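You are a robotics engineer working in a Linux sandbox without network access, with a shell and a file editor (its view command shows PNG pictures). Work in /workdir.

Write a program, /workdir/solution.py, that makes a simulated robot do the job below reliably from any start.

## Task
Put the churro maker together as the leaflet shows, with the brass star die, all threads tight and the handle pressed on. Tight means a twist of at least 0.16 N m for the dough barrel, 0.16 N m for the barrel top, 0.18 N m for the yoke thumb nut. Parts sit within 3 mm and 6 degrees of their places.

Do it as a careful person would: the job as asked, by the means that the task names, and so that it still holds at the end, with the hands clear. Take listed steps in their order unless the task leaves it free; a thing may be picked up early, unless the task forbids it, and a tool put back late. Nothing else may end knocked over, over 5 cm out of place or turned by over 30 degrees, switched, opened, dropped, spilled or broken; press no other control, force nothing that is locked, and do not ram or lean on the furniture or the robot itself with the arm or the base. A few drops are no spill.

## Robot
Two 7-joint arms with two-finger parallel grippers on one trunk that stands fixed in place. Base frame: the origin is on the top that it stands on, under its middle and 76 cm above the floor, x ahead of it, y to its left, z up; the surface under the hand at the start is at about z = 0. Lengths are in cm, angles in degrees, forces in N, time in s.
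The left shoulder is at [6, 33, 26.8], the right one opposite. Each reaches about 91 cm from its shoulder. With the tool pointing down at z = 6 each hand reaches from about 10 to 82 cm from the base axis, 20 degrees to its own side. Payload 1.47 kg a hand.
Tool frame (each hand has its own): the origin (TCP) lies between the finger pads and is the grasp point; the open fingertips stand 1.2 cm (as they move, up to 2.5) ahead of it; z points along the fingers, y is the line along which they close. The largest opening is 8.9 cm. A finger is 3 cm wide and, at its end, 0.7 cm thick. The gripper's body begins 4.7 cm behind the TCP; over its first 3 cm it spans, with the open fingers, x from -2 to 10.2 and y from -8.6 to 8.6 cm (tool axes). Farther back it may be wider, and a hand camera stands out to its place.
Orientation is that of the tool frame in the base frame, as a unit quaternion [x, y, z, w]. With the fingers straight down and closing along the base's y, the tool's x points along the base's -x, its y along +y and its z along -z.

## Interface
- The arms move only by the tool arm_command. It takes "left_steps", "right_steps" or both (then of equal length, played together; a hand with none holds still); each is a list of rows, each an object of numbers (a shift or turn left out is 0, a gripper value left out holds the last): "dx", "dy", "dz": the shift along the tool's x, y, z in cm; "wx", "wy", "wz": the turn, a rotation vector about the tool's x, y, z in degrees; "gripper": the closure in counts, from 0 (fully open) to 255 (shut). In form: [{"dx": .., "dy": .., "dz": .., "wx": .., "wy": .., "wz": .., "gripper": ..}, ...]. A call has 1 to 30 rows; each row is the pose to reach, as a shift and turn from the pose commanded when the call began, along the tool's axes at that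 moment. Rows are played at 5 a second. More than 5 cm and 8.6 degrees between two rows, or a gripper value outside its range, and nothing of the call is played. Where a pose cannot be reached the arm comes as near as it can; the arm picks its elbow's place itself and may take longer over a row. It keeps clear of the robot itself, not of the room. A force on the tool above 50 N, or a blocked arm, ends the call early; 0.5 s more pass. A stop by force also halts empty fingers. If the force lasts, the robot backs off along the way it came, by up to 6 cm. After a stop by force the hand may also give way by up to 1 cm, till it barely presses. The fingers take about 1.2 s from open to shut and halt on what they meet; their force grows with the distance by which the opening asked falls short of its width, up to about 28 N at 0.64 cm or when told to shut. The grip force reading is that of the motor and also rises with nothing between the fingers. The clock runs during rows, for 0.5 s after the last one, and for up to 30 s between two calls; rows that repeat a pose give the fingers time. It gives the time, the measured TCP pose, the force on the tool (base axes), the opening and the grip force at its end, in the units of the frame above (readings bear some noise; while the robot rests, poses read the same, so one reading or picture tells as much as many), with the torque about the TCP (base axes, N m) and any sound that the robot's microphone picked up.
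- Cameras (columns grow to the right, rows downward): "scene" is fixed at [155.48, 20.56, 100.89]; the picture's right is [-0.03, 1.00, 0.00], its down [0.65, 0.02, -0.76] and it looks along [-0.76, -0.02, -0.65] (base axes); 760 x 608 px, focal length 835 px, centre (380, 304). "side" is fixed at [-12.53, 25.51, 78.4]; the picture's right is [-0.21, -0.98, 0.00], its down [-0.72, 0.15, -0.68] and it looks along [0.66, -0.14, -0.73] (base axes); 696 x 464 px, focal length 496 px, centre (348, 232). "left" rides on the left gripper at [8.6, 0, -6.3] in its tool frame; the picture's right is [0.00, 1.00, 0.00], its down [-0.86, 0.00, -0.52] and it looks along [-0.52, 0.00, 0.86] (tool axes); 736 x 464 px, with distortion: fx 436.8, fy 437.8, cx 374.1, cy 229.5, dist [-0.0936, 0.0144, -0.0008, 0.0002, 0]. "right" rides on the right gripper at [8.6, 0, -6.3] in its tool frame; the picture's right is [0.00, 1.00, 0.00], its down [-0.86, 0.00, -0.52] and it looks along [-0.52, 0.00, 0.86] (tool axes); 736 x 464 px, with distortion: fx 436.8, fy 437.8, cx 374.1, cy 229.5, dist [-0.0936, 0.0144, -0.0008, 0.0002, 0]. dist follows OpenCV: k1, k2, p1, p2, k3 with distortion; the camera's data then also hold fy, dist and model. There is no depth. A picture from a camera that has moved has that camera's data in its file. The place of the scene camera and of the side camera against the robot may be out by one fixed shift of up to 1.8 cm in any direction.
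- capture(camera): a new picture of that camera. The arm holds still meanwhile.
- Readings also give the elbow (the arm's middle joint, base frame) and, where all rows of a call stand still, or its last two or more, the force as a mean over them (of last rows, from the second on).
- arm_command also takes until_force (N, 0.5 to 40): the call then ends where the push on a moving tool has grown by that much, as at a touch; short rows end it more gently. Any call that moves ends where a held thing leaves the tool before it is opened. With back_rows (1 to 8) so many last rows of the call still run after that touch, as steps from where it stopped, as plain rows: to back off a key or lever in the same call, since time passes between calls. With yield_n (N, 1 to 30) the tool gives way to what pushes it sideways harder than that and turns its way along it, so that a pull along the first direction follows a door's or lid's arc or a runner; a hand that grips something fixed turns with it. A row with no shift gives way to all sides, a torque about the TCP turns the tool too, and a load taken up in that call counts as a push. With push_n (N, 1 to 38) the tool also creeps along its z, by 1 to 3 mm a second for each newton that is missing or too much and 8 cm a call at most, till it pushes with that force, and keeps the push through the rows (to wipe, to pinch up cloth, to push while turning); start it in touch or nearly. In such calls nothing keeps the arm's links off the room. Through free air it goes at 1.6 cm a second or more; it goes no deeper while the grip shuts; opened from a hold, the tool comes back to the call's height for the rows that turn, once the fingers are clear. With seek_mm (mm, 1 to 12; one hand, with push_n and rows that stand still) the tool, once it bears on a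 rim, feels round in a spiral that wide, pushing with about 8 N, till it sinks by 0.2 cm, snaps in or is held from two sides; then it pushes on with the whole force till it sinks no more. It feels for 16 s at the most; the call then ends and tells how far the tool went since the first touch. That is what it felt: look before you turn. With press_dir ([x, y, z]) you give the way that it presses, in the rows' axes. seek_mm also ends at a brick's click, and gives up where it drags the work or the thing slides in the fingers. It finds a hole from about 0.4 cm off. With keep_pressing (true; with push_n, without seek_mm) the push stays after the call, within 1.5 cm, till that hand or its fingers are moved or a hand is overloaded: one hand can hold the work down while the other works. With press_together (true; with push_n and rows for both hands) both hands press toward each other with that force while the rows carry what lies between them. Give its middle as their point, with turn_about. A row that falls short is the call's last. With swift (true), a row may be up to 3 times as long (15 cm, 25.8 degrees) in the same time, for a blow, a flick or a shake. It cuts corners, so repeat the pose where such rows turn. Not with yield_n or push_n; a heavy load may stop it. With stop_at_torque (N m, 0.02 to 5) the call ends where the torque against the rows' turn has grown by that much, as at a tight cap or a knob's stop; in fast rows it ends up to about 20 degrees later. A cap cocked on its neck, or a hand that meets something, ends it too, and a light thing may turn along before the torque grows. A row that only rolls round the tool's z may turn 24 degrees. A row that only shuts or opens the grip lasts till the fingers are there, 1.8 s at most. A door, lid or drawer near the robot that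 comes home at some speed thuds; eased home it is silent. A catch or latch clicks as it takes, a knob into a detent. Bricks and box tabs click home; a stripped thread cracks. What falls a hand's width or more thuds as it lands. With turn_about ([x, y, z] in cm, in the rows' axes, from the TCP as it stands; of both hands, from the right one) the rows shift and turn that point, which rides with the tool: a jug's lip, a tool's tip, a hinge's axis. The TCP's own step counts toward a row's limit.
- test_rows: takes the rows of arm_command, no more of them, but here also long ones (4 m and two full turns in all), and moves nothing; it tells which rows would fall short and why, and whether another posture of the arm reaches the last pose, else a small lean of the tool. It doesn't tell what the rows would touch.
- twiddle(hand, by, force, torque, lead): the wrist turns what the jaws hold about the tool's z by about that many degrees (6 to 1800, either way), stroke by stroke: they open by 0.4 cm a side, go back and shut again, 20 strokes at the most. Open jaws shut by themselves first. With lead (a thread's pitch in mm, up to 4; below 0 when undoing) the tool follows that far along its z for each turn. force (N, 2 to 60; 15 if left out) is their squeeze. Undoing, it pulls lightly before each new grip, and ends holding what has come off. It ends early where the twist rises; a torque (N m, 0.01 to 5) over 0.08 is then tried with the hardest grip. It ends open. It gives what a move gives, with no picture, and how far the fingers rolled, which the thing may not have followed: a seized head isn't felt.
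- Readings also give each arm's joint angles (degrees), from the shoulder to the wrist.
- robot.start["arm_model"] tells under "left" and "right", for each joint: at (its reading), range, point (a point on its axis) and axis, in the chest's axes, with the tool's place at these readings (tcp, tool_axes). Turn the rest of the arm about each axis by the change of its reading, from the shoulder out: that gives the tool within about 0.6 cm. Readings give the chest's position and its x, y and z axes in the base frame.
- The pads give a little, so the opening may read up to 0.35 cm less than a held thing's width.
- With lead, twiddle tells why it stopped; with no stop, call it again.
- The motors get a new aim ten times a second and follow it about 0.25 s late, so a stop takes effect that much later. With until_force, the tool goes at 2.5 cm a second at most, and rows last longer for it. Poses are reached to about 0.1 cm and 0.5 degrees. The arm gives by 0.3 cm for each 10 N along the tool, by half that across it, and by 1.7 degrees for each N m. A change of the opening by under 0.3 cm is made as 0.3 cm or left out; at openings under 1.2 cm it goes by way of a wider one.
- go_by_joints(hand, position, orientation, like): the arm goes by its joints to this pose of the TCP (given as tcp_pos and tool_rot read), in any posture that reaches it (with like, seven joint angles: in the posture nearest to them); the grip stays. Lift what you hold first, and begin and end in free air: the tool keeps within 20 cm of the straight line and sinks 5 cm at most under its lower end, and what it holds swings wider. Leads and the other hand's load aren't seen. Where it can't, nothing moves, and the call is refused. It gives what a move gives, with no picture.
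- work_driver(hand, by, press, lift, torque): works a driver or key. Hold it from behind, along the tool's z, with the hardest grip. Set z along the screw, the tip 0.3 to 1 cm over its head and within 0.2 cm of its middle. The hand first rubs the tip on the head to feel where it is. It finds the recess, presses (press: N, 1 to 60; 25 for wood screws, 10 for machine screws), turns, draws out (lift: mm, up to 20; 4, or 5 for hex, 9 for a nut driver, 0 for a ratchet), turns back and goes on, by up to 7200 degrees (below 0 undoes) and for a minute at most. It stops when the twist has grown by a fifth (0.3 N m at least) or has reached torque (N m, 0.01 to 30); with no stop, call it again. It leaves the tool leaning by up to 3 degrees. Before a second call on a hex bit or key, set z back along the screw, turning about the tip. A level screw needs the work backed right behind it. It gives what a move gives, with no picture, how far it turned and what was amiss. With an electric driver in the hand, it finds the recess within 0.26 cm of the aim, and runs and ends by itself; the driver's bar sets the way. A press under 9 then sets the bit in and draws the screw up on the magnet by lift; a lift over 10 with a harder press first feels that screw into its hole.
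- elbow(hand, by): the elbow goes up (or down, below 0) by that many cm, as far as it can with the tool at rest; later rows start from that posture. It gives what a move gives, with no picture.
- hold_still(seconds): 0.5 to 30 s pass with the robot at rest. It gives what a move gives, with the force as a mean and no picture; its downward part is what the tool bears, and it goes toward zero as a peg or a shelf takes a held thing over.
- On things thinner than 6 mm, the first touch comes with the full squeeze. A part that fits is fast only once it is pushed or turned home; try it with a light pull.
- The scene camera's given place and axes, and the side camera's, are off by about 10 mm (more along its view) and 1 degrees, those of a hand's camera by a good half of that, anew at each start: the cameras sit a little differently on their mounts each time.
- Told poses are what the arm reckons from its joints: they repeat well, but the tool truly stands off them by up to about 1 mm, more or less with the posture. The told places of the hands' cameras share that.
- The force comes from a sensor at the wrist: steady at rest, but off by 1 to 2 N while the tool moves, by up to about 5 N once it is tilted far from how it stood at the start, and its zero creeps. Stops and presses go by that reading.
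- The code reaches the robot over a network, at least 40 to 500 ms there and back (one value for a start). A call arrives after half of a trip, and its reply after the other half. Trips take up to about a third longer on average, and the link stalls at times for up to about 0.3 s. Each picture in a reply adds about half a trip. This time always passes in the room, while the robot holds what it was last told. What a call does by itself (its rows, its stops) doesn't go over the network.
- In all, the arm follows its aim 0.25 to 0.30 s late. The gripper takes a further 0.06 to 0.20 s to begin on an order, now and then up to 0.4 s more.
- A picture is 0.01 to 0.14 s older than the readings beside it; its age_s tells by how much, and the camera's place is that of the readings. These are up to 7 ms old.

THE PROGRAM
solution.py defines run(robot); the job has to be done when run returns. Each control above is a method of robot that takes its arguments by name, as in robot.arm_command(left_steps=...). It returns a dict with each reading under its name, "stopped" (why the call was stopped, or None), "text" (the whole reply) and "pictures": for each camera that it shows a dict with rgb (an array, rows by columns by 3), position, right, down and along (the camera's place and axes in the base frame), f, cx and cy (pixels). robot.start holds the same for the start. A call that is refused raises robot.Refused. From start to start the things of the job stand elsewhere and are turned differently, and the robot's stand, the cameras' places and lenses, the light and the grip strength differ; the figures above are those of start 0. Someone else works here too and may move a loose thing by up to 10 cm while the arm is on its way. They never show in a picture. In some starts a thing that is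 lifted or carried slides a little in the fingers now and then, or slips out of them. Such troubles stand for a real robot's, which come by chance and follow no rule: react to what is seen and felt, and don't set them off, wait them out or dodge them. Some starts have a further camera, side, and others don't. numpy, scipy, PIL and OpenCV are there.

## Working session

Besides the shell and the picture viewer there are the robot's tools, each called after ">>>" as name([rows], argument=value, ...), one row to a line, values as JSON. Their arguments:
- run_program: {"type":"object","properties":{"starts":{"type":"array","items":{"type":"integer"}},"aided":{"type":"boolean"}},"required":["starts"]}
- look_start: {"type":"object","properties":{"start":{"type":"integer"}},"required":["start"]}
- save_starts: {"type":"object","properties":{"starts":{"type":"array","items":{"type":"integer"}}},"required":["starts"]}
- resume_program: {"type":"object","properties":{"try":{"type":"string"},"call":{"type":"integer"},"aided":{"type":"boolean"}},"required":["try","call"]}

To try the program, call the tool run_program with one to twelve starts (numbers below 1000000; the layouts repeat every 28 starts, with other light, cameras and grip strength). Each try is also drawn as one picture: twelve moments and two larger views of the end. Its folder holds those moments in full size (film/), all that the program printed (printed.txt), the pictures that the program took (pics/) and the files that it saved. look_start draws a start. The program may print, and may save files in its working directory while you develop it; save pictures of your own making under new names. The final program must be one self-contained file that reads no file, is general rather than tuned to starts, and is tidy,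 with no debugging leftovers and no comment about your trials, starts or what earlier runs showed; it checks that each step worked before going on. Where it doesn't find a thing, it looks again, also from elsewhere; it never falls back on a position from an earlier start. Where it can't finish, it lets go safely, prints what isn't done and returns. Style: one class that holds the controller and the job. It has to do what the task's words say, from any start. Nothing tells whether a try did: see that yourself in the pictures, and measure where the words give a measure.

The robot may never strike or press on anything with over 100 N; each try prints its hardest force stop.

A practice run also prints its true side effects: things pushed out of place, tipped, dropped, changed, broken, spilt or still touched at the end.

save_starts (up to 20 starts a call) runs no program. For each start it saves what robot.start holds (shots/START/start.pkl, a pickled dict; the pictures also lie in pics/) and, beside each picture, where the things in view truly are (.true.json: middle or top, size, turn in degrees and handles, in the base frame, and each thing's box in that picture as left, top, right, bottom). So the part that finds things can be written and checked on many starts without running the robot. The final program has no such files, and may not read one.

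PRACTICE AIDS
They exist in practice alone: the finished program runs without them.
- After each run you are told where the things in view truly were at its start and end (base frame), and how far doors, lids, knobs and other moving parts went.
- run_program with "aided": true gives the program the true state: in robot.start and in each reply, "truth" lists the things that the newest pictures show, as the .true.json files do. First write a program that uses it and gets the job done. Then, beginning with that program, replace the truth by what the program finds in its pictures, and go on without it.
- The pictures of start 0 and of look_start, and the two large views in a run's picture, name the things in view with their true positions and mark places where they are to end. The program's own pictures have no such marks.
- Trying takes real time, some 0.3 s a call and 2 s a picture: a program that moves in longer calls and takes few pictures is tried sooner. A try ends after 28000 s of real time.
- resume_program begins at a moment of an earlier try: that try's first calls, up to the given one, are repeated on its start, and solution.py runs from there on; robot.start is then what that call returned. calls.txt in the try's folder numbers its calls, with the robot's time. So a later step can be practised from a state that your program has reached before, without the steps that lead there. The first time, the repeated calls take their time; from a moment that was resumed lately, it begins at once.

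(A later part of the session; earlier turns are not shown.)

```bash
cd /workdir && sed -n 1,240p src/h_carry.py
```

```text
    # ------------------------------------------------------------ choosing a grasp

    def grasp_costs(self, thing, pose, rise):
        """What it costs to have each grasp on a part in this pose, and to lift it by rise."""
        name = thing.kind.name
        tools, usable = pose @ grasps_of(name)[0], np.isfinite(grasps_of(name)[1])
        lean, slant = 180 - tilt_of(tools), abs(90 - angle_between(tools[..., :3, 1], Z))
        costs = np.where(usable & (lean < 62) & (slant < 28), 0.7 * (lean / 45) ** 2 + lean / 150 + slant / 30, np.inf)
        obstacles = self.obstacles(thing)
        tried = np.isfinite(costs).any(2)
        outward = shift(0.7 * unit((pose[:3, 3] - self.arm.point[0]) * FLAT))    # the fine places stray so far
        middle, reach = outward @ tools[:, :, 0][tried], np.zeros(tried.shape)
        for stop in (middle @ shift(1.2 * Z), middle @ shift(-7 * Z), shift((rise + 1) * Z) @ middle):
            joints, reached = solve(self.arm, stop)
            gaps = clearance(*body_balls(self.arm, joints, []), obstacles)
            reach[tried] += np.where(reached & (gaps > 0.5), self.strain(joints) / 4 + ramp(gaps, 3, 0) / 4, np.inf)
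        joints, reached = solve(self.arm, shift(15 * Z) @ middle)
        reach[tried] += 2.5 * (reached & (self.gaps(joints) < 1))    # no room to come from above
        costs += reach[:, :, None]
        for grip, tool, cost in zip(BANDS[name], tools, costs):
            wide = gripper_balls(grip.width + SPARE)
            shutting = np.vstack([gripper_balls(grip.width + SPARE / 2), gripper_balls(grip.width)])
            body = wide[wide[:, 3] > 1] + [0, 0, 0, 0.5]
            balls = np.vstack([wide[wide[:, 3] <= 1], shutting[shutting[:, 2] > 1.5], body, body - [0, 0, 5, 0]])
            tried = np.isfinite(cost)
            gaps = tool_gaps(tool[tried], balls, obstacles)
            lever = norm(pose[:2, :3] @ (grip.pose[:3, 3] - thing.kind.solid.centre))
            cost[tried] += np.where(gaps < -0.06, np.inf, 0.8 * ramp(gaps, 0.35, -0.05) ** 2 + lever / 8)
        return costs

    def free_spots(self, thing, count):
        """Clear, flat places for a part that suit the left arm, the handiest first."""
        points = disc(self.stand.pose[:3, 3], 45, 1.5)
        foot = min(norm(thing.kind.solid.cloud[:, :2]).max() + 1, 5)
        outline = ConvexHull(np.vstack([apply(pose, solid.cloud if solid is BOARD_HULL else Z[None])[:, :2]
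                                        for solid, pose in self.solids(thing)])).equations
        inland = -(points[:, :2] @ outline[:, :2].T + outline[:, 2]).max(1)    # the table's edge is no nearer
        usable = inland > foot
        for board in self.named("board"):
            beyond = (abs(apply(inverse(board.pose), points)[:, :2]) - BOARD.boxes[0, 3:5]).max(1)
            usable = np.where(beyond < -foot - 1, True, usable & (beyond > foot))
            points[beyond < 0, 2] = BOARD_TOP
        others = [pair for pair in self.solids(thing) if pair[0] is not BOARD_HULL]
        room = clearance(points[:, None] + [[0, 0, 1], [0, 0, 8]], foot, others)
        away = norm((points - self.arms["left"].point[0]) * FLAT)
        costs = np.where(usable & (room > 0.5), norm(points - thing.pose[:3, 3]) / 40 - room / 4
                         + 2 * ramp(abs(away - 50), 10, 22) + 2 * ramp(inland, 22, 4) - 0.5 * points[:, 2], np.inf)
        spots = []
        while len(spots) < count and np.isfinite(costs).any():
            spots.append(points[costs.argmin()])
            costs[norm(points - spots[-1]) < 9] = np.inf
        return spots

    def free_poses(self, thing, turns, count=3):
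        """Poses, on so many free spots, in which a part would lie clear of all else."""
        solid, others = thing.kind.solid, self.solids(thing)
        poses = [rest_pose(solid, rest, spot) for spot, rest in product(self.free_spots(thing, count), turns)]
        return [pose for pose in poses if clearance(apply(pose, solid.filling)[None] + Z, 0.8, others)[0] > 0]

    def goals_for(self, thing, step):
        """Where a part may be taken: to its seat, or to where it can be gripped anew."""
        yield Record(pose=self.seat(step, (step.rest + step.inside) / 2), cost=0.0, is_seat=True)
        for pose in self.free_poses(thing, rests(UPRIGHT if step.is_round else (0 * X, 180, 45))):
            yield Record(pose=pose, cost=1.0, is_seat=False)
        for pose in self.free_poses(thing, rests((90 * Y, 360, 60))) if tilt_of(thing.pose) > 70 else ():
            yield Record(pose=pose, cost=3.0, is_seat=False)
            if tilt_of(thing.pose) > 135:
                yield Record(pose=shift(1.2 * Z) @ pose, cost=6.0, is_seat=False)    # the fingers touch down first

    def plan(self, thing, step, aside=False):
        """The best hand, grasp and goal for a part; the cost is endless if there is none."""
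        grasps, grasp_costs = grasps_of(step.name)
        folds = SPINS if step.is_round else 2    # how many spins look alike
        shape = grasp_costs.shape[:3] + (folds, -1)
        best = Record(cost=np.inf, hand=self.hand)
        for hand, (settled, settle) in product(HANDS, enumerate(settlings(thing, step))):
            handicap = 1.2 * (hand == "right") + 0.3 * thing.troubles[hand] + settled
            if handicap >= best.cost:
                continue
            planner, pose = copy(self), thing.pose @ settle
            planner.hand = hand
            taking = handicap + grasp_costs + planner.grasp_costs(thing, pose, LIFT)
            for miss in thing.misses:
                apart = abs(pose @ grasps - miss).max((-1, -2))
                taking += 0.7 * (apart < 0.45) + 0.6 * (apart < 2.1)
            for goal in self.goals_for(thing, step):
                if taking.min() + goal.cost >= best.cost:
                    break
                putting = planner.grasp_costs(thing, goal.pose, step.hover - step.rest if goal.is_seat else LIFT)
                putting = (putting + goal.is_seat * unsteadiness(step.name)).reshape(shape)
                if goal.is_seat:
                    seating = grasp_costs.reshape(shape) + putting.min(3, keepdims=True)
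                else:
                    goal.cost += min((seating + putting if tilt_of(goal.pose) > 45 else seating).min(), 10)
                costs = goal.cost + taking.reshape(shape) + putting.min(3, keepdims=True)
                if costs.min() < best.cost and not (goal.is_seat and (aside or settled)):
                    *index, fold, spin = np.unravel_index(costs.argmin(), costs.shape)
                    last_fold = putting[tuple(index)][:, spin].argmin()
                    best = Record(cost=costs.min(), hand=hand, grip=BANDS[step.name][index[0]], goal=goal,
                                  grasp=grasps.reshape(-1, 4, 4)[costs.argmin()], settle=settle,
                                  spin=turn((last_fold - fold) * 360 / folds * Z))
        return best

    # ------------------------------------------------------------ taking and putting

    def seat(self, step, height):
        return self.stand.pose @ shift([step.x, 0, height])

    def feel_to(self, target, step=0.15, force=4):
        """Moves slowly toward a tool pose till the hand meets something; tells how far short it stays."""
        self.glide(target, step, until_force=force)
        return norm((target - self.tool)[:3, 3])

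    def reach_for(self, thing, grasp, grip):
        """Brings the open fingers around a part, after a last look at it."""
        solid, back = thing.kind.solid, standoff(thing.kind.solid, grasp)
        self.travel(thing.pose @ grasp @ back)
        sureness, pose = best_fit(solid, [(thing.pose, [0.08, 0.08, 0.01, 0.02, 0.02, 1])], [self.look()],
                                  self.solids(thing))
        if sureness < 0.12:
            raise RuntimeError(f"the {thing.kind.name} isn't where it was")
        thing.pose = pose
        self.glide(pose @ grasp @ back @ shift(Z), 0.3, grip.width + SPARE)
        self.way_back = pose @ grasp @ back
        if self.feel_to(pose @ grasp, 0.35) > 0.25:
            raise RuntimeError(f"the fingers met something on the way to the {thing.kind.name}")

    def shut_on(self, grip):
        """Shuts the fingers, and tells whether they hold something of the right width."""
        self.set_opening(grip.width - 1)
        return -0.5 < self.reading("opening") - grip.width < 0.3 + 0.3 * (not grip.is_round)

    def pick(self, thing, step, plan):
        grip = plan.grip
        deeper = shift(-0.08 * (grip.margin == 0) * Z)    # a pinch goes right down to what the part lies on
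        thing.misses.append(thing.pose @ plan.settle @ plan.grasp)    # till it has worked
        self.reach_for(thing, deeper @ plan.settle @ plan.grasp, grip)
        if not self.shut_on(grip):
            raise RuntimeError(f"the fingers didn't get the {step.name}")
        thing.misses.pop()
        rise = max(step.hover - thing.pose[2, 3], LIFT) if norm((thing.pose - self.seat(step, 0))[:2, 3]) < 1 else LIFT
        taken = inverse(self.tool) @ thing.pose @ plan.settle
        self.held = Record(thing=thing, grip=grip, taken=taken, pose=taken,
                           opening=min(self.reading("opening"), grip.width))
        self.way_back, thing.fast = None, False
        if self.glide(shift(rise * Z) @ self.tool, 0.5, until_force=15):
            self.release()
            raise RuntimeError(f"the {step.name} is caught on something")

    def check_held(self):
        """Looks at the part in the fingers, and gives that view."""
        view = self.look()
        if not self.refit_held(view):
            raise RuntimeError(f"the {self.held.thing.kind.name} has turned in the fingers")
        return view

    def refit_held(self, view):
        """Measures how the part sits in the fingers, where it may have slid; tells whether it is seen."""
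        held, solid = self.held, self.held.thing.kind.solid
        local = copy(view)
        local.told, local.fingers = inverse(self.tool) @ view.told, [(view.fingers[0][0], np.eye(4))]
        down = -self.tool[2, :3]
        slides = np.arange(0.7, (held.grip.bottom - held.grip.top) * down @ held.taken[:3, 2], 0.35)
        guesses = [(held.pose, [0.1, 0.05, 0.02, 0.2, 0.5, 2])]
        guesses += [(shift(slide * down) @ turned(held.taken, swing * Y, 1.5 * Z), [0.5, 0.05, 0.5, 0.5, 10, 5])
                    for slide, swing in [*product((0, 0.35), (0, 8, -8, 17, -17)), *product(slides, [0])]]
        _, pose = best_fit(solid, guesses, [local], favour=1.12)
        seen = agreement(solid, pose, local, blur=1.5)[1] > LIKELY    # by its edges alone: it may glare
        if seen:
            held.pose = pose
        return seen

    def release(self):
        held, self.held = self.held, None
        held.thing.pose = self.tool @ held.pose
        self.way_back = self.tool @ standoff(held.thing.kind.solid, inverse(held.pose))
        self.back_off(held.grip.width + SPARE)

    def back_off(self, opening):
        self.set_opening(opening)
        if self.way_back is not None:
            self.glide(self.way_back, 1.0)
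        self.way_back = None

    def put_down(self, pose):
        """Sets the held part down in this pose."""
        self.travel(shift(LIFT * Z) @ pose @ inverse(self.held.pose))
        self.refit_held(self.look())
        target = pose @ inverse(self.held.pose)
        self.glide(shift((LIFT - 0.5) * Z) @ target)
        self.feel_to(shift(-2 * Z) @ target, force=3)
        self.release()

    def line_up(self, step, spin):
        """Holds the part over its seat and measures both; gives the seat's pose as seen from there."""
        hover = self.seat(step, step.hover) @ spin @ inverse(self.held.pose)
        self.travel(hover)
        views = [self.check_held()]
        asides = np.array([apply(turn(a * Z), 6 * X) + Z for a in range(0, 360, 30)])
        tools = np.array([shift(aside) @ hover for aside in asides])
        mouth = disc(self.seat(step, 0)[:3, 3], 2.5, 0.8) + (step.rim - 0.2) * Z
        costs = 0.1 * self.ease_of(tools, 1.0)[1] - [sees(views[0], mouth - aside).mean() for aside in asides]
        if self.travel_to_any(tools, costs) is not None:
            views.append(self.look())
        if not self.refit_stand(views) and self.is_in_sight(self.stand, views):
            self.locate(self.stand)
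        seat, mate = self.seat(step, 0), self.named(step.mate)[0]
        if mate is not self.stand:
            pose = mate.pose
            if self.is_in_sight(mate, views):
                pose = refine(mate.kind.solid, pose, views, [0.1, 0.1, 0.01, 0.02, 0.02, 0.5], (6, 4, 3, 2, 2),
                              self.solids(mate))
            seat[:2, 3] = apply(pose, mate.kind.solid.height * Z)[:2]
        return seat @ spin

    def insert(self, step, spin):
        """Lowers the held part onto its mate; where it only bears on the rim, it feels around."""
        for _ in range(2):
            seat = self.line_up(step, spin)
            self.travel(shift(step.hover * Z) @ seat @ inverse(self.held.pose))
            self.check_held()
            aim = seat @ inverse(self.held.pose)
            height, lowest = step.hover - 0.2, step.rest - 0.8
            for probe in apply(turn(heading(aim[:, 1]) * Z), PROBES):
                self.glide(shift(probe + height * Z) @ aim)
                for _ in range(3):
                    short = self.feel_to(shift(probe + lowest * Z) @ aim)
                    sunk, height = height - lowest - short, lowest + short
                    if height < step.inside:
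                        return True
                    if sunk < 0.5 or height > step.rim:
                        break
                height += 0.25
                self.glide(shift(probe + height * Z) @ aim)
            self.glide(shift((step.hover - height) * Z) @ self.tool, 0.5, until_force=15)
        return False

    def carry(self, thing, step, aside=False):
        """Takes a part to its seat, or to where it can be gripped better."""
```

```bash
cd /workdir && sed -n 241,460p src/h_carry.py
```

```text
        plan = self.plan(thing, step, aside)
        if plan.hand != self.hand:
            self.use_hand(plan.hand)
            self.locate(thing)
            plan = self.plan(thing, step, aside)
            self.use_hand(plan.hand)
        if np.isinf(plan.cost):
            if aside or not self.make_room(thing, step):
                thing.lost = True
                raise RuntimeError(f"the {step.name} can't be gripped where it seems to lie")
            return
        self.pick(thing, step, plan)
        if not plan.goal.is_seat:
            return self.put_down(plan.goal.pose @ plan.spin)
        thing.offers += 1
        self.sounds.clear()
        if not self.insert(step, plan.spin):
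            raise RuntimeError(f"the {step.name} didn't go onto the {step.mate}")
        self.release()

    def make_room(self, thing, step):
        """Takes away a loose part that keeps the fingers from this one; tells whether there was one."""
        steps = {each.name: each for each in STEPS}
        loose = [other for other in self.things
                 if other.kind.name in steps and not (other is thing or other.fitted or other.lost)]
        for other in sorted(loose, key=lambda each: norm((each.pose - thing.pose)[:3, 3]))[:3]:
            planner = copy(self)
            planner.things = [each for each in self.things if each is not other]
            if np.isfinite(planner.plan(thing, step).cost):
                self.locate(other)
                self.carry(other, steps[other.kind.name], aside=True)
                return True
        return False

    def lay_aside(self):
        """Puts the held part down on a free spot, as upright as the arm can, or else where it was taken."""
        thing, grasp = self.held.thing, inverse(self.held.pose)
        as_held = self.tool @ self.held.pose
        as_held[:3, 3] = 0
        for rest in (np.eye(4), as_held):
            poses = np.array(self.free_poses(thing, [turn(a * Z) @ rest for a in range(0, 360, 20)], 5))
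            if len(poses):
                joints, costs = self.ease_of(shift(Z) @ poses @ grasp, 0.6)
                if np.isfinite(costs).any():
                    return self.put_down(poses[np.argmin(costs + self.effort(joints))])
        return self.put_down(thing.pose)

    def recover(self):
        """Leaves the hand empty and clear of the things."""
        with suppress(*self.mishaps):
            if self.held:
                self.lay_aside()
        with suppress(*self.mishaps):
            if self.held:
                self.feel_to(shift(-self.tool[2, 3] * Z) @ self.tool, 0.25)
                self.release()
        self.back_off(min(self.reading("opening") + 1 + SPARE, FULL_OPENING))

    # ------------------------------------------------------------ making fast

    def widest_stroke(self, thing, grasp, grip):
        """The spin of a grasp from which the hand can turn a part farthest, and how far that is."""
        joints, reached = solve(self.arm, np.array([thing.pose @ turn(a * Z) @ grasp for a in (0, 90)]))
        if not reached.any():
            return np.eye(4), 0
        sweep = np.tile(joints[reached][0], (15, 1))
        sweep[:, 6] = np.linspace(-157.5, 157.5, 15) * self.arm.side
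        balls = body_balls(self.arm, sweep, [gripper_balls(grip.width + SPARE)])
        clear = clearance(*balls, self.obstacles(thing)) > 0.3
        swung = sweep + np.outer(sweep[:, 6] - sweep[0, 6], ROLL_SWING)
        most = np.cumprod(self.shoulder_gaps(swung) > 0.3).sum()
        lengths = [np.cumprod(clear[first:first + most]).sum() - 1 for first in range(len(clear))]
        first = forward(self.arm, sweep)[0][np.argmax(lengths)]
        return turn(heading((inverse(thing.pose) @ first)[:, 0]) * Z), max(lengths) // 2 * 45

    def twist(self, angle, pace, pitch=0.0, **options):
        """Rolls the hand about its axis, pace degrees to the row, following a thread of this pitch."""
        angles = np.linspace(0, angle, int(np.ceil(abs(angle) / pace)) + 1)[1:]
        return self.play([make_row([0, 0, pitch * a / 360, 0, 0, a]) for a in angles], **options)

    def is_tight(self, step, idle):
        """Turns on in small steps till the steady twist is well above what the step asks for."""
        for _ in range(10):
            self.twist(2, 1)
            if self.reading("torque")[2] - idle > step.tight + 0.07:
                return True
        return False

    def screw(self, thing, step):
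        """Screws a part down stroke by stroke, slowly at the last, till it is tight."""
        grip = BANDS[step.name][0]
        height = (inverse(self.stand.pose) @ thing.pose)[2, 3]
        tips = max(grip.bottom + 0.4, grip.top - 2) - (height - step.seat)
        grasp = shift((tips + tip_ahead(grip.width)) * Z) @ POINT_DOWN
        thing.pose = levelled(thing.pose)
        spin, stroke = self.widest_stroke(thing, grasp, grip)
        if stroke < 90:
            self.use_hand(self.other_hand)
            raise RuntimeError(f"one hand has no room to turn the {step.name}")
        self.reach_for(thing, spin @ grasp, grip)
        start, idle = self.tool, self.reading("torque")[2]
        first = self.reading("joint angles")[6]
        thread = THREAD_LENGTH if height > step.rest - 0.12 else height - step.seat - 0.1
        easy = thread / step.pitch * 360 - 135
        for done in range(0, int(THREAD_LENGTH / step.pitch * 360) + 540, stroke):
            if not self.shut_on(grip):
                raise RuntimeError(f"the fingers didn't get the {step.name}")
            angle = 0
            while angle < stroke - 3 and not thing.fast:
                pace = 22.5 if easy - done - angle > 20 else 4.5
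                way = min(stroke - angle, 30 * pace, easy - done - angle if pace > 5 else stroke)
                if self.twist(way, pace, step.pitch, stop_at_torque=0.12):
                    easy = 0
                    if abs(self.reading("joint angles")[6] - first) > stroke - 20:
                        break
                    thing.fast = self.is_tight(step, idle)
                angle = max(abs(self.reading("joint angles")[6] - first), angle + 5)
            self.set_opening(grip.width + SPARE)
            if thing.fast:
                thing.pose[2, 3], self.way_back[:3, :3] = step.seat, self.tool[:3, :3]
                return self.back_off(grip.width + SPARE)
            self.twist(-abs(self.reading("joint angles")[6] - first), 23)
            if norm((self.tool - start)[:3, 3]) > 0.25:
                self.glide(start)
        self.back_off(grip.width + SPARE)
        self.locate(thing)
        if (inverse(self.stand.pose) @ thing.pose)[2, 3] > step.rest - 0.15:
            self.carry(thing, step)

    def centre_on(self, thing, step):
        """Pinches the die's rim from two sides, which nudges the equally wide gasket around its boss."""
        die, grip = self.named(step.mate)[0], BANDS[step.mate][0]
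        grasp = shift((grip.top - 0.35 + tip_ahead(grip.width)) * Z) @ POINT_DOWN
        across = heading((inverse(die.pose) @ self.stand.pose)[:, 0])
        for side in (-40, 40):
            grasps = np.array([turn((across + side + half) * Z) @ grasp for half in (0, 180)])
            joints, costs = self.ease_of(shift(5 * Z) @ die.pose @ grasps, 0.5)
            self.reach_for(die, grasps[np.argmin(costs + self.effort(joints))], grip)
            self.shut_on(grip)
            self.back_off(grip.width + SPARE)
        thing.fast = True

    def press_on(self, thing, _):
        """Presses on the handle with the shut fingertips; it is home once it has been heard to snap."""
        middle = shift(apply(thing.pose, (HANDLE.height + tip_ahead(0)) * Z))
        tools = np.array([middle @ turn((heading(thing.pose[:, 0]) + a) * Z) @ POINT_DOWN for a in (0, 180)])
        target = tools[self.ease_of(shift(2 * Z) @ tools, 0.5)[1].argmin()]
        self.set_opening(0)
        self.travel(shift(2 * Z) @ target)
        self.way_back = self.tool
        self.glide(shift(-1.8 * Z) @ target, 0.1, until_force=PRESS)
        thing.fast = any("snap" in sound or "click" in sound for sound in self.sounds)
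        self.back_off(0)

    # ------------------------------------------------------------ the job

    def sits(self, thing, step, height, slack=1.0):
        """Whether a part is over its seat, upright and no higher than this."""
        error = inverse(self.seat(step, height)) @ thing.pose
        aligned = step.is_round or abs(wrap(heading(error[:, 0]), 180)) < 4
        return aligned and -1 < error[2, 3] < 0.2 and max(norm(error[:2, 3]) / 0.25, tilt_of(error) / 4.5) < slack

    def advance(self, step, thing):
        """Looks at a part and does what comes next for it."""
        fasten = self.screw if step.pitch else {"gasket": self.centre_on, "handle": self.press_on}.get(step.name)
        is_gasket = step.name == "gasket"
        if not (self.is_on_stand(thing) or thing.lost):
            self.use_hand(self.plan(thing, step).hand)
        self.locate(thing)
        if (thing.fast or not fasten) and self.sits(thing, step, step.seat + 0.05):
            thing.pose, thing.fitted = shift((step.seat - thing.pose[2, 3]) * Z) @ levelled(thing.pose), True
        elif thing.fast and not is_gasket:
            raise LookupError(f"the {step.name} is fast, but not in its place")
        elif fasten and not thing.fast and self.sits(thing, step, step.rest + 0.15, 1 + is_gasket):
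            fasten(thing, step)
        elif thing.offers and not self.is_on_stand(thing) and self.last_done and not self.last_done[0].pitch:
            thing.offers = 0
            self.do_step(*self.last_done)    # the failed offer may have upset the part below
        else:
            self.carry(thing, step, aside=thing.offers > 1 and self.is_on_stand(thing))

    def do_step(self, step, thing):
        """Works on a part, looking afresh after each action, till it is seen in its place and fast."""
        thing.fitted = False
        for _ in range(ATTEMPTS):
            try:
                self.advance(step, thing)
            except self.mishaps as trouble:
                print(f"Trying again: {trouble}.")
                thing.troubles[self.hand] += 1
                self.recover()
            if thing.fitted:
                self.last_done, thing.offers = (step, thing), 0
                return
        raise LookupError(f"the {step.name} didn't get into its place")

    def run(self):
        steps = list(STEPS)
        try:
            self.survey()
            while steps:
                step, seat = steps[0], self.seat(steps[0], 0)
                parts = [each for each in self.named(step.name) if not each.fitted]
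                self.do_step(step, min(parts, key=lambda part: (part.lost, norm((part.pose - seat)[:3, 3]))))
                print(f"The {steps.pop(0).name} is in place.")
        except (LookupError, *self.mishaps) as trouble:
            print(f"Giving up: {trouble}. Not fitted: {', '.join(step.name for step in steps)}.")
            self.recover()
        with suppress(*self.mishaps):
            self.park()


def run(robot):
    ChurroAssembler(robot).run()
```

```bash
cd /workdir && cat dev/fuzz.py dev/mock.py | head -220; cat dev/ed.py
```

```text
# fuzz.py first last : one step in the mock with the part at a random place; prints troubles
from mock import *
import traceback
RUNS=[d.split('/')[1] for d in sorted(glob.glob('runs/02[23]*')+glob.glob('runs/020*')+glob.glob('runs/019*')) if not d.endswith(('t87','t135','t103'))]
sol.best_fit=lambda so,g,v,scr=(),**k:(.6*bool(v),g[0][0]); sol.refine=lambda so,p,*a,**k:p; sol.search=lambda *a,**k:[]; sol.agreement=lambda *a,**k:(1,1,1)
sol.scan=lambda so,p,*a:(1,p)
_mv=sol.make_view; sol.colour_maps=lambda im:None
class M2(Mock):
    def reply(s,*a):
        o=Mock.reply(s,*a)
        for h in HANDS:
            o[h+'_opening']=max(o[h+'_opening'],s.width); o[h+'_torque']=[0,0,.3*(s.w[h]<s.width)]
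        return o
    def arm_command(s,**k):
        o=Mock.arm_command(s,**k)
        if 'stop_at_torque' in k and (k.get('left_steps') or k['right_steps'])[0]['wz']<5: o['stopped']='torque'
        return o
class A(ChurroAssembler):
    def calibrate(c): c.mounts[c.hand]=np.eye(4)
    def calibrate_closely(c,v): pass
    def put_down(c,p):
        t=c.held.thing; super().put_down(p); t.pose=p
        if apply(p,t.kind.solid.cloud)[:,2].min()>1.1: t.pose=shift(-1.2*Z)@p
    def press_on(c,t,s): c.sounds.append('snap'); super().press_on(t,s)
    def do_step(c,st,t): c.robot.width=BANDS[st.name][0].width; super().do_step(st,t)
    def pick(c,t,st,r):
        c.robot.width=r.grip.width; out.append(f'{st.name[-6:]}:{r.hand[0]}{r.cost:.1f} {180-tilt_of(r.grasp):.0f}/{180-tilt_of(t.pose@r.grasp):.0f}{"" if r.goal.is_seat else "*"}'); super().pick(t,st,r)
out=[]; sol.print=lambda t:out.append(t[14:70]); import mock; mock.print=lambda *a:out.append('!rows')
def case(seed):
    rng=np.random.default_rng(seed); run=RUNS[rng.integers(len(RUNS))]; b=cached(run,70)
    r=M2(int(run.split('start')[1])%28); r.width=0; c=A(r); c.unseen_height=0.; c.mounts['left']=np.eye(4)
    for t in b.things: c.add_thing(t.kind.name,t.pose)
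    c.stand=c.things[0]; c.fixtures=b.fixtures; k=rng.integers(10)
    for st in STEPS[:k]:
        t=[x for x in c.named(st.name) if not x.fitted][0]; t.pose=c.seat(st,st.seat); t.fitted=True
    st=STEPS[k]; t=[x for x in c.named(st.name) if not x.fitted][0]; mode=rng.integers(2); so=t.kind.solid; p0=apply(t.pose,so.centre)
    for _ in range(300):
        a=rng.uniform(0,2*np.pi); d=np.array([np.cos(a),np.sin(a),0])
        place=(p0+rng.uniform(0,10)*d if mode==0 else p0+min(rng.uniform(0,1.3),1)*(c.seat(st,0)[:3,3]-p0)+rng.uniform(0,8)*d)*FLAT
        tilt={'gasket':[0],'thumb nut':[0,0,65,90,180],'star die':[48,48,180],'barrel':[0,93],'plunger':[0,98]}.get(st.name,[0]*5+[180])
        rest=turn(rng.uniform(0,360)*Z)@turn(rng.choice(tilt[:len(tilt)-(mode==0 and tilt[-1]==180)])*Y)
        pose=shift(.1*Z)@fallen(so,rest_pose(so,rest,place+1.95*Z),c.obstacles(t)); low=apply(pose,so.cloud)[:,2].min()
        under=clearance((place+(low-.2)*Z)[None,None],0.,c.obstacles(t))[0]
        if low<1.95 and under<0: break
    t.pose=pose
    for c.hand in HANDS[::-1]: c.park()
    return c,st,t,f'{seed} {run[9:]} {st.name} at{place[:2].round()} rel{apply(inverse(c.stand.pose),place)[:2].round()} t{tilt_of(pose):.0f}'
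if __name__=='__main__':
  for seed in (range(int(sys.argv[1]),int(sys.argv[2])) if sys.argv[1]!='-' else map(int,sys.argv[2:])):
    out.clear(); t0=time.process_time()
    try: c,st,t,name=case(seed)
    except Exception as e: print('SETUP',seed,repr(e),flush=True); continue
    try: c.do_step(st,t); res='ok'
    except Exception as e: res='FAIL '+(repr(e)[:60] if 'its place' not in str(e) else '')
    o=[x for i,x in enumerate(out) if x not in out[:i]]
    print(res,name,f'cpu{time.process_time()-t0:.0f}',' | '.join(o[:7]),flush=True)
from u import *
class Mock:
    class Refused(Exception): pass
    def __init__(s,n):
        s.start=start(n); s.start['truth']=truth(n); s.arms={h:make_arm(s.start['arm_model'][h],np.array([0,0,26.8])) for h in HANDS}
        s.q={h:np.array(s.start[h+'_joint angles']) for h in HANDS}; s.w={h:8.88 for h in HANDS}; s.T={h:forward(s.arms[h],s.q[h][None])[0][0] for h in HANDS}; s.clock=0
    def reply(s,stopped=None,text=''):
        o=dict(stopped=stopped,text=text,clock=s.clock,pictures={})
        for h in HANDS:
            o.update({h+'_tcp_pos':s.T[h][:3,3].round(2).tolist(),h+'_tool_rot':Rotation.from_matrix(s.T[h][:3,:3]).as_quat().tolist(),h+'_joint angles':s.q[h].round(1).tolist(),h+'_opening':round(s.w[h],2),h+'_finger_force':0,h+'_contact_force':[0,0,0],h+'_torque':[0,0,0]})
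        return o
    def go_by_joints(s,hand,position,orientation,like):
        s.clock+=1+(abs(np.array(like)-s.q[hand])).max()/50; s.q[hand]=np.array(like); s.T[hand]=forward(s.arms[hand],s.q[hand][None])[0][0]; return s.reply()
    def hold_still(s,seconds): return s.reply()
    def arm_command(s,left_steps=None,right_steps=None,**k):
        h,rows=('left',left_steps) if left_steps else('right',right_steps); r=rows[-1]; s.clock+=.8+.2*len(rows); assert len(rows)<=30
        s.T[h]=s.T[h]@shift([r.get(a,0) for a in('dx','dy','dz')])@turn(np.array([r.get(a,0) for a in('wx','wy','wz')]))
        q,ok=solve(s.arms[h],s.T[h][None]); s.q[h]=q[0]
        if not ok[0] and abs(q[0,6])<166: print('   mock: rows out of reach',s.T[h][:3,3])
        for r in rows:
            if 'gripper' in r: s.w[h]=8.9*(1-r['gripper']/255)
        return s.reply()
    def capture(s,camera):
        p=dict(s.start['pictures'][camera])
        if camera in HANDS: E=s.T[camera]@CAMERA; p.update(right=E[:3,0],down=E[:3,1],along=E[:3,2],position=E[:3,3])
        return dict(pictures={camera:p},text='')
import glob
def rep(old,new,count=1):
    hits=[f for f in sorted(glob.glob('/workdir/src/*.py')) if old in open(f).read()]
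    n=sum(open(f).read().count(old) for f in hits)
    if n!=count: print('!! MATCHES',n,'for',old[:70].strip()); return
    for f in hits: s=open(f).read(); open(f,'w').write(s.replace(old,new))
def redef(text):
    """replace the function/method of the same name"""
    import re
    text=text.strip('\n')+'\n'; ind,name=re.match(r'( *)def (\w+)',text).groups()
    for f in sorted(glob.glob('/workdir/src/*.py')):
        s=open(f).read(); m=re.search(rf'^{ind}def {name}\(.*\n(?:\n*{ind} .*\n)*',s,re.M)
        if m: open(f,'w').write(s[:m.start()]+text+s[m.end():]); return
    print('!! NO DEF',name)
```

```bash
cd /workdir && cat src/d_vision.py src/e_find.py
```

```text
# ---------------------------------------------------------------- seeing

DIRECTIONS = 8
FINE = np.float32(256)    # a view's image is kept in this many steps to the grey level
SURE, LIKELY = 0.48, 0.33    # scores of a fit


def make_view(picture, mount=None, fingers=()):
    """A picture ready for use; mount is the shared correction to a hand camera's told place."""
    told = np.eye(4)
    told[:3] = np.c_[picture["right"], picture["down"], picture["along"], picture["position"]]
    image = cv2.GaussianBlur(np.asarray(picture["rgb"], np.float32), (0, 0), 0.7)
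    dist = picture.get("dist")
    return Record(image=(image * FINE).astype(np.uint16), colours=colour_maps(image), maps={},
                  size=np.array(image.shape[1::-1]), told=told, fingers=list(fingers),
                  mount=np.eye(4) if mount is None else mount,
                  focal=np.array([picture["f"], picture.get("fy") or picture["f"]]),
                  middle=np.array([picture["cx"], picture["cy"]]), dist=np.zeros(5) if dist is None else dist)


def eye_of(view):
    return view.told @ view.mount


def project(view, points):
    """Pixels of points in the base frame; those far outside the picture land far outside, too."""
    eye = eye_of(view)
    local = (points - eye[:3, 3]) @ eye[:3, :3]
    x, y = np.clip(local[..., :2] / np.maximum(local[..., 2:], 1e-3), -1.4, 1.4).T
    k1, k2, p1, p2, k3 = view.dist
    r2 = x * x + y * y
    gain = 1 + r2 * (k1 + r2 * (k2 + r2 * k3)) + 2 * (p1 * y + p2 * x)
    return np.array([x * gain + p2 * r2, y * gain + p1 * r2]).T * view.focal + view.middle


def in_picture(view, pixels, border=4):
    return ((pixels > border) & (pixels < view.size - 1 - border)).all(-1)


def hidden(eye, points, screens):
    """Which points lie behind any of the (solid, pose) pairs."""
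    behind = np.zeros(len(points), bool)
    rays, lengths = unit(points - eye), norm(points - eye)
    for solid, pose in screens:
        offset = apply(pose, solid.centre) - eye
        near = ~behind & ((rays @ offset) ** 2 > offset @ offset - solid.radius ** 2)
        if near.any():
            reach, _ = cast(solid, (eye - pose[:3, 3]) @ pose[:3, :3], rays[near] @ pose[:3, :3], 0.02)
            behind[near] = reach < lengths[near]
    return behind


def sees(view, points, screens=()):
    shown = in_picture(view, project(view, points))
    shown[shown] = ~hidden(eye_of(view)[:3, 3], points[shown], view.fingers + list(screens))
    return shown


def colour_maps(image):
    """For each of the models' colours, how well each pixel matches it (0 to 255)."""
    hue, sat, value = cv2.split(cv2.cvtColor(cv2.blur(image, (3, 3)) / 255, cv2.COLOR_RGB2HSV))
    hue = wrap(hue)
    return np.array([(255 * match).astype(np.uint8) for match in (
        ramp(abs(hue + 150), 45, 25) * ramp(sat, 0.05, 0.2) * ramp(value, 0.05, 0.15),
        ramp(abs(hue), 15, 9) * ramp(sat, 0.4, 0.6) * ramp(value, 0.2, 0.35),
        ramp(hue + 45 * sat, 62, 70) * ramp(hue, 100, 70) * ramp(sat, 0.2, 0.35),
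        ramp(sat, 0.42, 0.28) * ramp(value, 0.35, 0.6),
        ramp(sat, 0.52, 0.25) * ramp(value, 0.1, 0.3),
        ramp(abs(hue - 23), 8, 4) * ramp(sat + 0.45 * value, 0.8, 0.93),
        ramp(abs(hue - 35), 11, 7) * ramp(sat, 0.25, 0.4) * ramp(value, 0.3, 0.5),
        ramp(value, 0.5, 0.2))])


def search_maps(view, level):
    """Edge strength by direction, then the colour maps, all shrunk by the factor level."""
    if "edges" not in view.maps:
        gx, gy = (cv2.Sobel(view.image, cv2.CV_32F, *order, scale=1 / 8 / float(FINE)) for order in ((1, 0), (0, 1)))
        xx, yy, xy = (cv2.blur(np.einsum("ijk,ijk->ij", a, b), (3, 3)) for a, b in ((gx, gx), (gy, gy), (gx, gy)))
        size = np.hypot(xx - yy, 2 * xy) + 1e-6
        strength = np.sqrt(size)
        strength = np.maximum(strength - 0.8 * cv2.blur(strength, (7, 7)), 0) / (view.image.max(2) / FINE + 40)
        strength = 255 * strength / (strength + 0.015)
        view.maps["edges"] = [
            (strength * np.maximum(((xx - yy) * np.cos(a) + 2 * xy * np.sin(a)) / size, 0) ** 2).astype(np.uint8)
            for a in np.arange(DIRECTIONS, dtype=np.float32) * 2 * np.pi / DIRECTIONS]
    if level not in view.maps:
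        spread = np.ones((level | 1, level | 1), np.uint8)
        layers = [cv2.dilate(m, spread) for m in view.maps["edges"]] + list(view.colours)
        view.maps[level] = np.array([cv2.blur(m, spread.shape)[::level, ::level] for m in layers])
    return view.maps[level]


def trace(solid, pose, view, screens=(), most=400):
    """The solid's edges as the view shows them: points, pixels and the directions across them."""
    eye = eye_of(view)[:3, 3]
    local = (eye - pose[:3, 3]) @ pose[:3, :3]
    x, radius, z = solid.walls.T
    bearing = np.arctan2(local[1], local[0] - x)
    half = np.arccos(np.minimum(radius / (np.hypot(local[0] - x, local[1]) + 1e-9), 1))
    edges = np.vstack([solid.edges] + [
        np.array([x + radius * np.cos(a), radius * np.sin(a), z, 0 * z, 0 * z, 1 + 0 * z]).T[half > 0]
        for a in (bearing - half, bearing + half)])
    edges = edges[~hidden(local, edges[:, :3], [(solid, np.eye(4))])]
    edges = edges[::len(edges) // most + 1]
    points, along = apply(pose, edges[:, :3]), edges[:, 3:] @ pose[:3, :3].T
    pixels = project(view, points)
    shown = in_picture(view, pixels) & ~hidden(eye, points, view.fingers + list(screens))
    points, along, pixels = points[shown], along[shown], pixels[shown]
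    tangent = unit(project(view, points + 0.01 * along) - pixels)
    across = np.cross(unit(points - eye), along)
    return Record(points=points, pixels=pixels, normal=tangent[:, ::-1] * [-1, 1], across=unit(across),
                  weight=norm(across), share=shown.sum() / max(len(shown), 1))


def flanks(solid, pose, view, edges, by):
    """Pixels to both sides of the edges, the model's colour there, and whether they lie on it."""
    eye = eye_of(view)[:3, 3]
    sides = np.array([-by, by])[:, None, None]
    rays = unit(unit(edges.points - eye) + sides / view.focal[0] * edges.across).reshape(-1, 3)
    reach, colour = cast(solid, (eye - pose[:3, 3]) @ pose[:3, :3], rays @ pose[:3, :3])
    on, colour = np.isfinite(reach).reshape(2, -1), colour.reshape(2, -1)
    return edges.pixels + sides * edges.normal, np.where(on, colour, colour[::-1]), on


def nearest_edges(view, edges, reach):
    """How many pixels across each model edge the picture has one, and how clear that is."""
    steps = np.arange(-reach - 1, reach + 1.01, 0.5)
    line = edges.pixels[:, None] + steps[:, None] * edges.normal[:, None]
    aside = 1.5 * edges.normal[:, None, ::-1] * [1, -1]
    strips = [cv2.remap(view.image, (line + k * aside).astype(np.float32), None, cv2.INTER_LINEAR,
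                        borderMode=cv2.BORDER_REPLICATE) / FINE for k in (-1, 0, 1)]
    mean = sum(strips) / 3
    rise = norm(mean[:, 2:] - mean[:, :-2])
    before, peak, after = rise[:, :-2], rise[:, 1:-1], rise[:, 2:]
    askew = norm(strips[2] - strips[0])[:, 2:-2] / 3
    contrast = np.maximum(peak - 1.5 * askew, 0) / (mean[:, 2:-2].max(2) + 40)
    clear = (peak > before) * (peak >= after) * contrast ** 2 / (contrast ** 2 + 0.03 ** 2)
    liking = clear * contrast ** 0.25 * np.exp(-(steps[2:-2] / reach) ** 2)
    best = np.arange(len(line)), liking.argmax(1)
    bend = np.minimum(before[best] - 2 * peak[best] + after[best], -1e-6)
    return steps[2:-2][best[1]] + np.clip((before[best] - after[best]) / bend / 4, -0.5, 0.5), clear[best]


def edge_equations(solid, pose, view, reach, screens=()):
    """Weighted equations that draw the model's edges onto the picture's.

    The columns are: shift and turn of the solid about its centre (base axes), shift and turn of the
    camera (its own axes), and the miss.
    """
    edges = trace(solid, pose, view, screens, 150 if reach > 2 else 400)
    if len(edges.points) < 8:
        return np.zeros((0, 13))
    miss, clear = nearest_edges(view, edges, reach)
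    gain = ((project(view, edges.points + 0.01 * edges.across) - edges.pixels) * edges.normal).sum(1) / 0.01
    rate, eye = edges.across * gain[:, None], eye_of(view)
    weight = np.sqrt(edges.weight * clear / (1 + (miss / max(0.6, reach / 3)) ** 2)) / max(1.5, reach)
    return weight[:, None] * np.c_[
        rate, np.radians(np.cross(edges.points - apply(pose, solid.centre), rate)),
        -rate @ eye[:3, :3], -np.radians(np.cross(edges.points - eye[:3, 3], rate)) @ eye[:3, :3], miss]


def refine(solid, pose, views, slack, reaches=(8, 5, 3, 2, 2), screens=(), mount=None):
    """Fits a pose to the views' edges, and with it a camera's mount if one is given.

    slack tells how far the pose may stray: three shifts and three turns.
    """
    prior = pose
    hold = np.diag(1 / np.r_[slack, np.full(6, 1e-4 if mount is None else 0.5)])
    for reach in reaches:
        centre = apply(pose, solid.centre)
        strayed = np.r_[centre - apply(prior, solid.centre), turn_of(pose @ inverse(prior)),
                        np.zeros(6) if mount is None else np.r_[mount[:3, 3], turn_of(mount)]]
        rows = [np.c_[hold, -hold @ strayed]]
        for view in views:
            rows.append(edge_equations(solid, pose, view, reach, screens))
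            rows[-1][:, 6:12] *= view.mount is mount
        rows = np.vstack(rows)
        change = np.linalg.solve(rows[:, :12].T @ rows[:, :12], rows[:, :12].T @ rows[:, 12])
        pose = shift(centre + change[:3]) @ turn(change[3:6]) @ shift(-centre) @ pose
        if mount is not None:
            mount[:] = mount @ shift(change[6:9]) @ turn(change[9:])
    return pose


def agreement(solid, pose, view, screens=(), blur=1.0):
    """How much of the solid the view shows, and how well its edges and its colours agree there."""
    edges = trace(solid, pose, view, screens, 200)
    if len(edges.points) < 8:
        return 0.0, 0.0, 0.0
    miss, clear = nearest_edges(view, edges, 2 * blur)
    pixels, colour, on = flanks(solid, pose, view, edges, 2.5)
    column, row = np.rint(pixels).astype(int).transpose(2, 0, 1)
    match = view.colours[colour, row, column] / 255
    rim = on[0] != on[1]
    shape = np.average(clear * np.exp(-0.5 * (miss / blur) ** 2), weights=edges.weight * (1 + 2 * rim) + 1e-9)
    tint = (match * on).sum() / max(on.sum(), 1) - 0.5 * (match * ~on * rim).sum() / max(rim.sum(), 1)
    return edges.share ** 2, shape, tint


def score(solid, pose, views, screens=(), blur=1.0, doubt=0.5):
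    """How sure it is, from 0 to 1, that the views show the solid in this pose."""
    share, shape, tint = np.array([agreement(solid, pose, view, screens, blur) for view in views]).reshape(-1, 3).T
    evidence = share.sum() + doubt
    return share @ shape / evidence * (0.3 + 0.7 * ramp(share @ tint / evidence, 0, 0.25))


def merit(solid, pose, views, screens=(), blur=1.0, doubt=0.5):
    """Ranks poses of one solid: of two that agree alike, the one that explains more edges is better."""
    extent = sum(trace(solid, pose, view, screens, 9999).weight.sum() for view in views)
    return score(solid, pose, views, screens, blur, doubt) * extent ** 0.3


def scan(solid, pose, view, reach):
    """Slides the solid level by up to reach cm: the best match, and the pose that gives it."""
    centre = apply(pose, solid.centre)
    pixel, *beside = project(view, centre + np.array([0 * X, X, Y]))
    slope = (np.array(beside) - pixel).T
    scale = np.linalg.norm(slope, 2)
    level = int(np.clip(round(scale * max(0.12, solid.radius / 25)), 1, 8))
    edges = trace(solid, pose, view, most=90)
    if edges.share < 0.3:
        return 0.0, pose
    pixels, colour, on = flanks(solid, pose, view, edges, 1.5 + level)
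    rim = on[0] != on[1]
    direction = np.rint(heading(edges.normal) * DIRECTIONS / 180).astype(int) % DIRECTIONS
    shape = edges.weight * (1 + 2 * rim)
    tint = on / max(on.sum(), 1) - 0.7 * ~on * rim / max(rim.sum(), 1)
    weights = np.r_[0.7 * shape / shape.sum(), 0.3 * tint.ravel()].astype(np.float32)
    layers = np.r_[direction, DIRECTIONS + colour.ravel()][weights != 0]
    cells = np.rint(np.vstack([edges.pixels, *pixels]) / level).astype(int)[weights != 0]
    span = int(reach * scale / level) + 1
    maps = search_maps(view, level)
    low, high = cells.min(0) - span, cells.max(0) + span + 1
    before, after = np.maximum(-low, 0), np.maximum(high - maps.shape[:0:-1], 0)
    patch = np.pad(maps[:, low[1] + before[1]:high[1], low[0] + before[0]:high[0]],
                   [(0, 0), (before[1], after[1]), (before[0], after[0])], constant_values=40)
    column, row = (cells - cells.min(0)).T
    windows = sliding_window_view(patch, (2 * span + 1,) * 2, axis=(1, 2))[layers, row, column]
    match = np.einsum("i,ijk->jk", weights[weights != 0], windows) / 255
    offset = (np.array(np.unravel_index(match.argmax(), match.shape))[::-1] - span) * level
    return match.max(), shift(np.r_[np.linalg.lstsq(slope, offset)[0], 0]) @ pose


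def likely_places(kind, views, middle, span):
    """Where, within span of middle, the views best show a patch of the kind's colour and size."""
    step = kind.size / 4
    ticks = np.arange(-span - 2 * kind.size, span + 2 * kind.size, step)
    grid = np.stack(np.meshgrid(middle[0] + ticks, middle[1] + ticks, kind.floors[0]), -1)[:, :, 0]
    grid[..., 2] += np.mean([apply(rest_pose(kind.solid, rest, 0 * Z), kind.spot)[2] for rest in kind.usual])
    total, seen = np.zeros(grid.shape[:2], np.float32), np.full(grid.shape[:2], 1.0, np.float32)
    for view in views:
        shown = sees(view, grid.reshape(-1, 3)).reshape(seen.shape)
        total += shown * cv2.remap(view.colours[kind.colour], project(view, grid).astype(np.float32), None,
                                   cv2.INTER_LINEAR)
        seen += shown
    patch = cv2.GaussianBlur(total / seen, (0, 0), 2.6) - 0.9 * cv2.GaussianBlur(total / seen, (0, 0), 6)
    peaks = (patch == cv2.dilate(patch, np.ones((7, 7)))) & (patch > 3) & (norm((grid - middle)[..., :2]) < span)
    return grid[peaks][np.argsort(-patch[peaks])]


def rest_pose(solid, rest, ground):
    """The pose, turned by rest, in which the solid lies on the point ground with its centre above it."""
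    centre = apply(rest, solid.centre)
    return shift(ground - [centre[0], centre[1], apply(rest, solid.cloud)[:, 2].min()]) @ rest


def best_views(views, point, radius, count, screens=()):
    """The views that show the surroundings of a point whole, large and from above."""
    around = point + radius * np.array([0 * X, X, -X, Y, -Y])
    worth = []
    for view in views:
        sight = eye_of(view)[:3, 3] - point
        shown = sees(view, around).mean() ** 2 * sees(view, around[:1] + Z, screens)[0]
        worth.append(shown * (1 + unit(sight)[2]) * view.focal[0] / norm(sight))
    return [views[i] for i in np.argsort(worth)[::-1][:count] if worth[i] > 0.3 * max(worth)]


def fit_at(kind, views, place, turns, blur):
    """The pose, from among the turns, that best explains the views around a place."""
    solid, guesses, fits = kind.solid, [], []
    for view, rest in product(views[:2 if len(turns) < 45 else 1], turns):
        pose = rest_pose(solid, rest, kind.floors[0] * Z)
        pose = shift((place - apply(pose, kind.spot)) * FLAT) @ pose
        guesses.append(scan(solid, pose, view, 2 + 0.8 * kind.size) + (view,))
    for view in views:
        view.maps.clear()    # they take much memory
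    guesses.sort(key=lambda guess: -guess[0])
    tilts = [tuple(guess[1][2, :3].round(2)) for guess in guesses]
    for i, (_, pose, view) in enumerate(guesses):
        if i < 3 or tilts[i] not in tilts[:i]:
            pose = refine(solid, pose, [view], kind.slack, (5, 3))
            sight = eye_of(view)[:3, 3] - apply(pose, solid.centre)
            lowest = apply(pose, solid.cloud)[:, 2].min()
            pose = max((shift(sight / sight[2] * (floor - lowest)) @ pose for floor in kind.floors),
                       key=lambda slid: score(solid, slid, views, blur=2.5))
            fits.append(refine(solid, pose, views, kind.slack, (8, 5, 3)))
    return max(fits, key=lambda fit: merit(solid, fit, views, blur=1.5 * blur))


def overlaps(solid, pose, others):
    return clearance(apply(pose, solid.filling)[None], 0.0, others)[0] < -0.6


def fallen(solid, pose, others):
    """The pose in which a solid that sinks straight down first meets something."""
    poses = np.array([shift(-depth * Z) @ pose for depth in np.arange(0, 50, 0.15)])
    return poses[np.argmax(clearance(apply(poses, solid.filling), 0.0, others) < -0.02)]


def search(kind, views, middle, span, screens=(), turns=None, tries=20, wanted=1, blur=1.0):
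    """Poses in which the views may show a thing of this kind, with their scores, the best first."""
    solid, found = kind.solid, []
    for place in likely_places(kind, views, middle, span):
        taken = [(solid, pose) for sureness, pose in found if sureness > SURE]
        if len(taken) >= wanted or not tries:
            break
        chosen = best_views(views, place, solid.radius, 4, screens)
        if not chosen or clearance(place[None, None], 0.0, taken)[0] < 0.3 * kind.size:
            continue
        tries -= 1
        pose = fit_at(kind, chosen, place, turns or kind.usual, blur)
        centre = apply(pose, solid.centre)
        chosen = best_views(views, centre, solid.radius, 6)
        pose = refine(solid, pose, chosen, kind.slack, (5, 3, 2, 2), screens)
        sureness = score(solid, pose, chosen, screens, blur) * (0.5 if overlaps(solid, pose, screens) else 1)
        apart = [norm(apply(other, solid.centre) - centre) > kind.size for _, other in found]
        if all(far or sureness > fit[0] for far, fit in zip(apart, found)):
            found = [fit for far, fit in zip(apart, found) if far] + [(sureness, pose)]
    return sorted(found, key=lambda fit: -fit[0])


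def best_fit(solid, guesses, views, screens=(), favour=1.05):
    """The score and pose of the best fit from (pose, slack) guesses; the first one is favoured."""
    guesses = guesses + [(guesses[0][0] @ nudge, guesses[0][1]) for nudge in solid.nudges]
    poses = [refine(solid, pose, views, slack, (10, 6, 4, 3, 2, 2), screens) for pose, slack in guesses]
    best = max(poses, key=lambda pose: merit(solid, pose, views, screens, 1.5, 0.05) * favour ** (pose is poses[0]))
    return score(solid, best, views, screens, 1.5, 0.05), best


def fit_mount(mount, views, poses, screens):
    """Sets a camera's mount so that the stand's poses, each from one view alone, become one."""
    points = STAND.cloud[::20]
    poses = [pose @ turn(180 * (pose[:, 0] @ poses[0][:, 0] < 0) * Z) for pose in poses]
    seen = np.array([project(view, apply(pose, points)) for view, pose in zip(views, poses)])

    def placed(values):
        mount[:] = shift(values[:3]) @ turn(values[3:6])
        return shift([*values[6:8], 0]) @ turn(values[8] * Z)

    def misses(values):
        places = apply(placed(values), points)
        return np.r_[2 * values[:6], np.ravel([project(view, places) for view in views] - seen)]

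    first = np.r_[np.zeros(6), poses[0][:2, 3], heading(poses[0][:, 0])]
    pose = placed(least_squares(misses, first, loss="soft_l1").x)
    return refine(STAND, pose, views, LEVEL, screens=screens, mount=mount)
```

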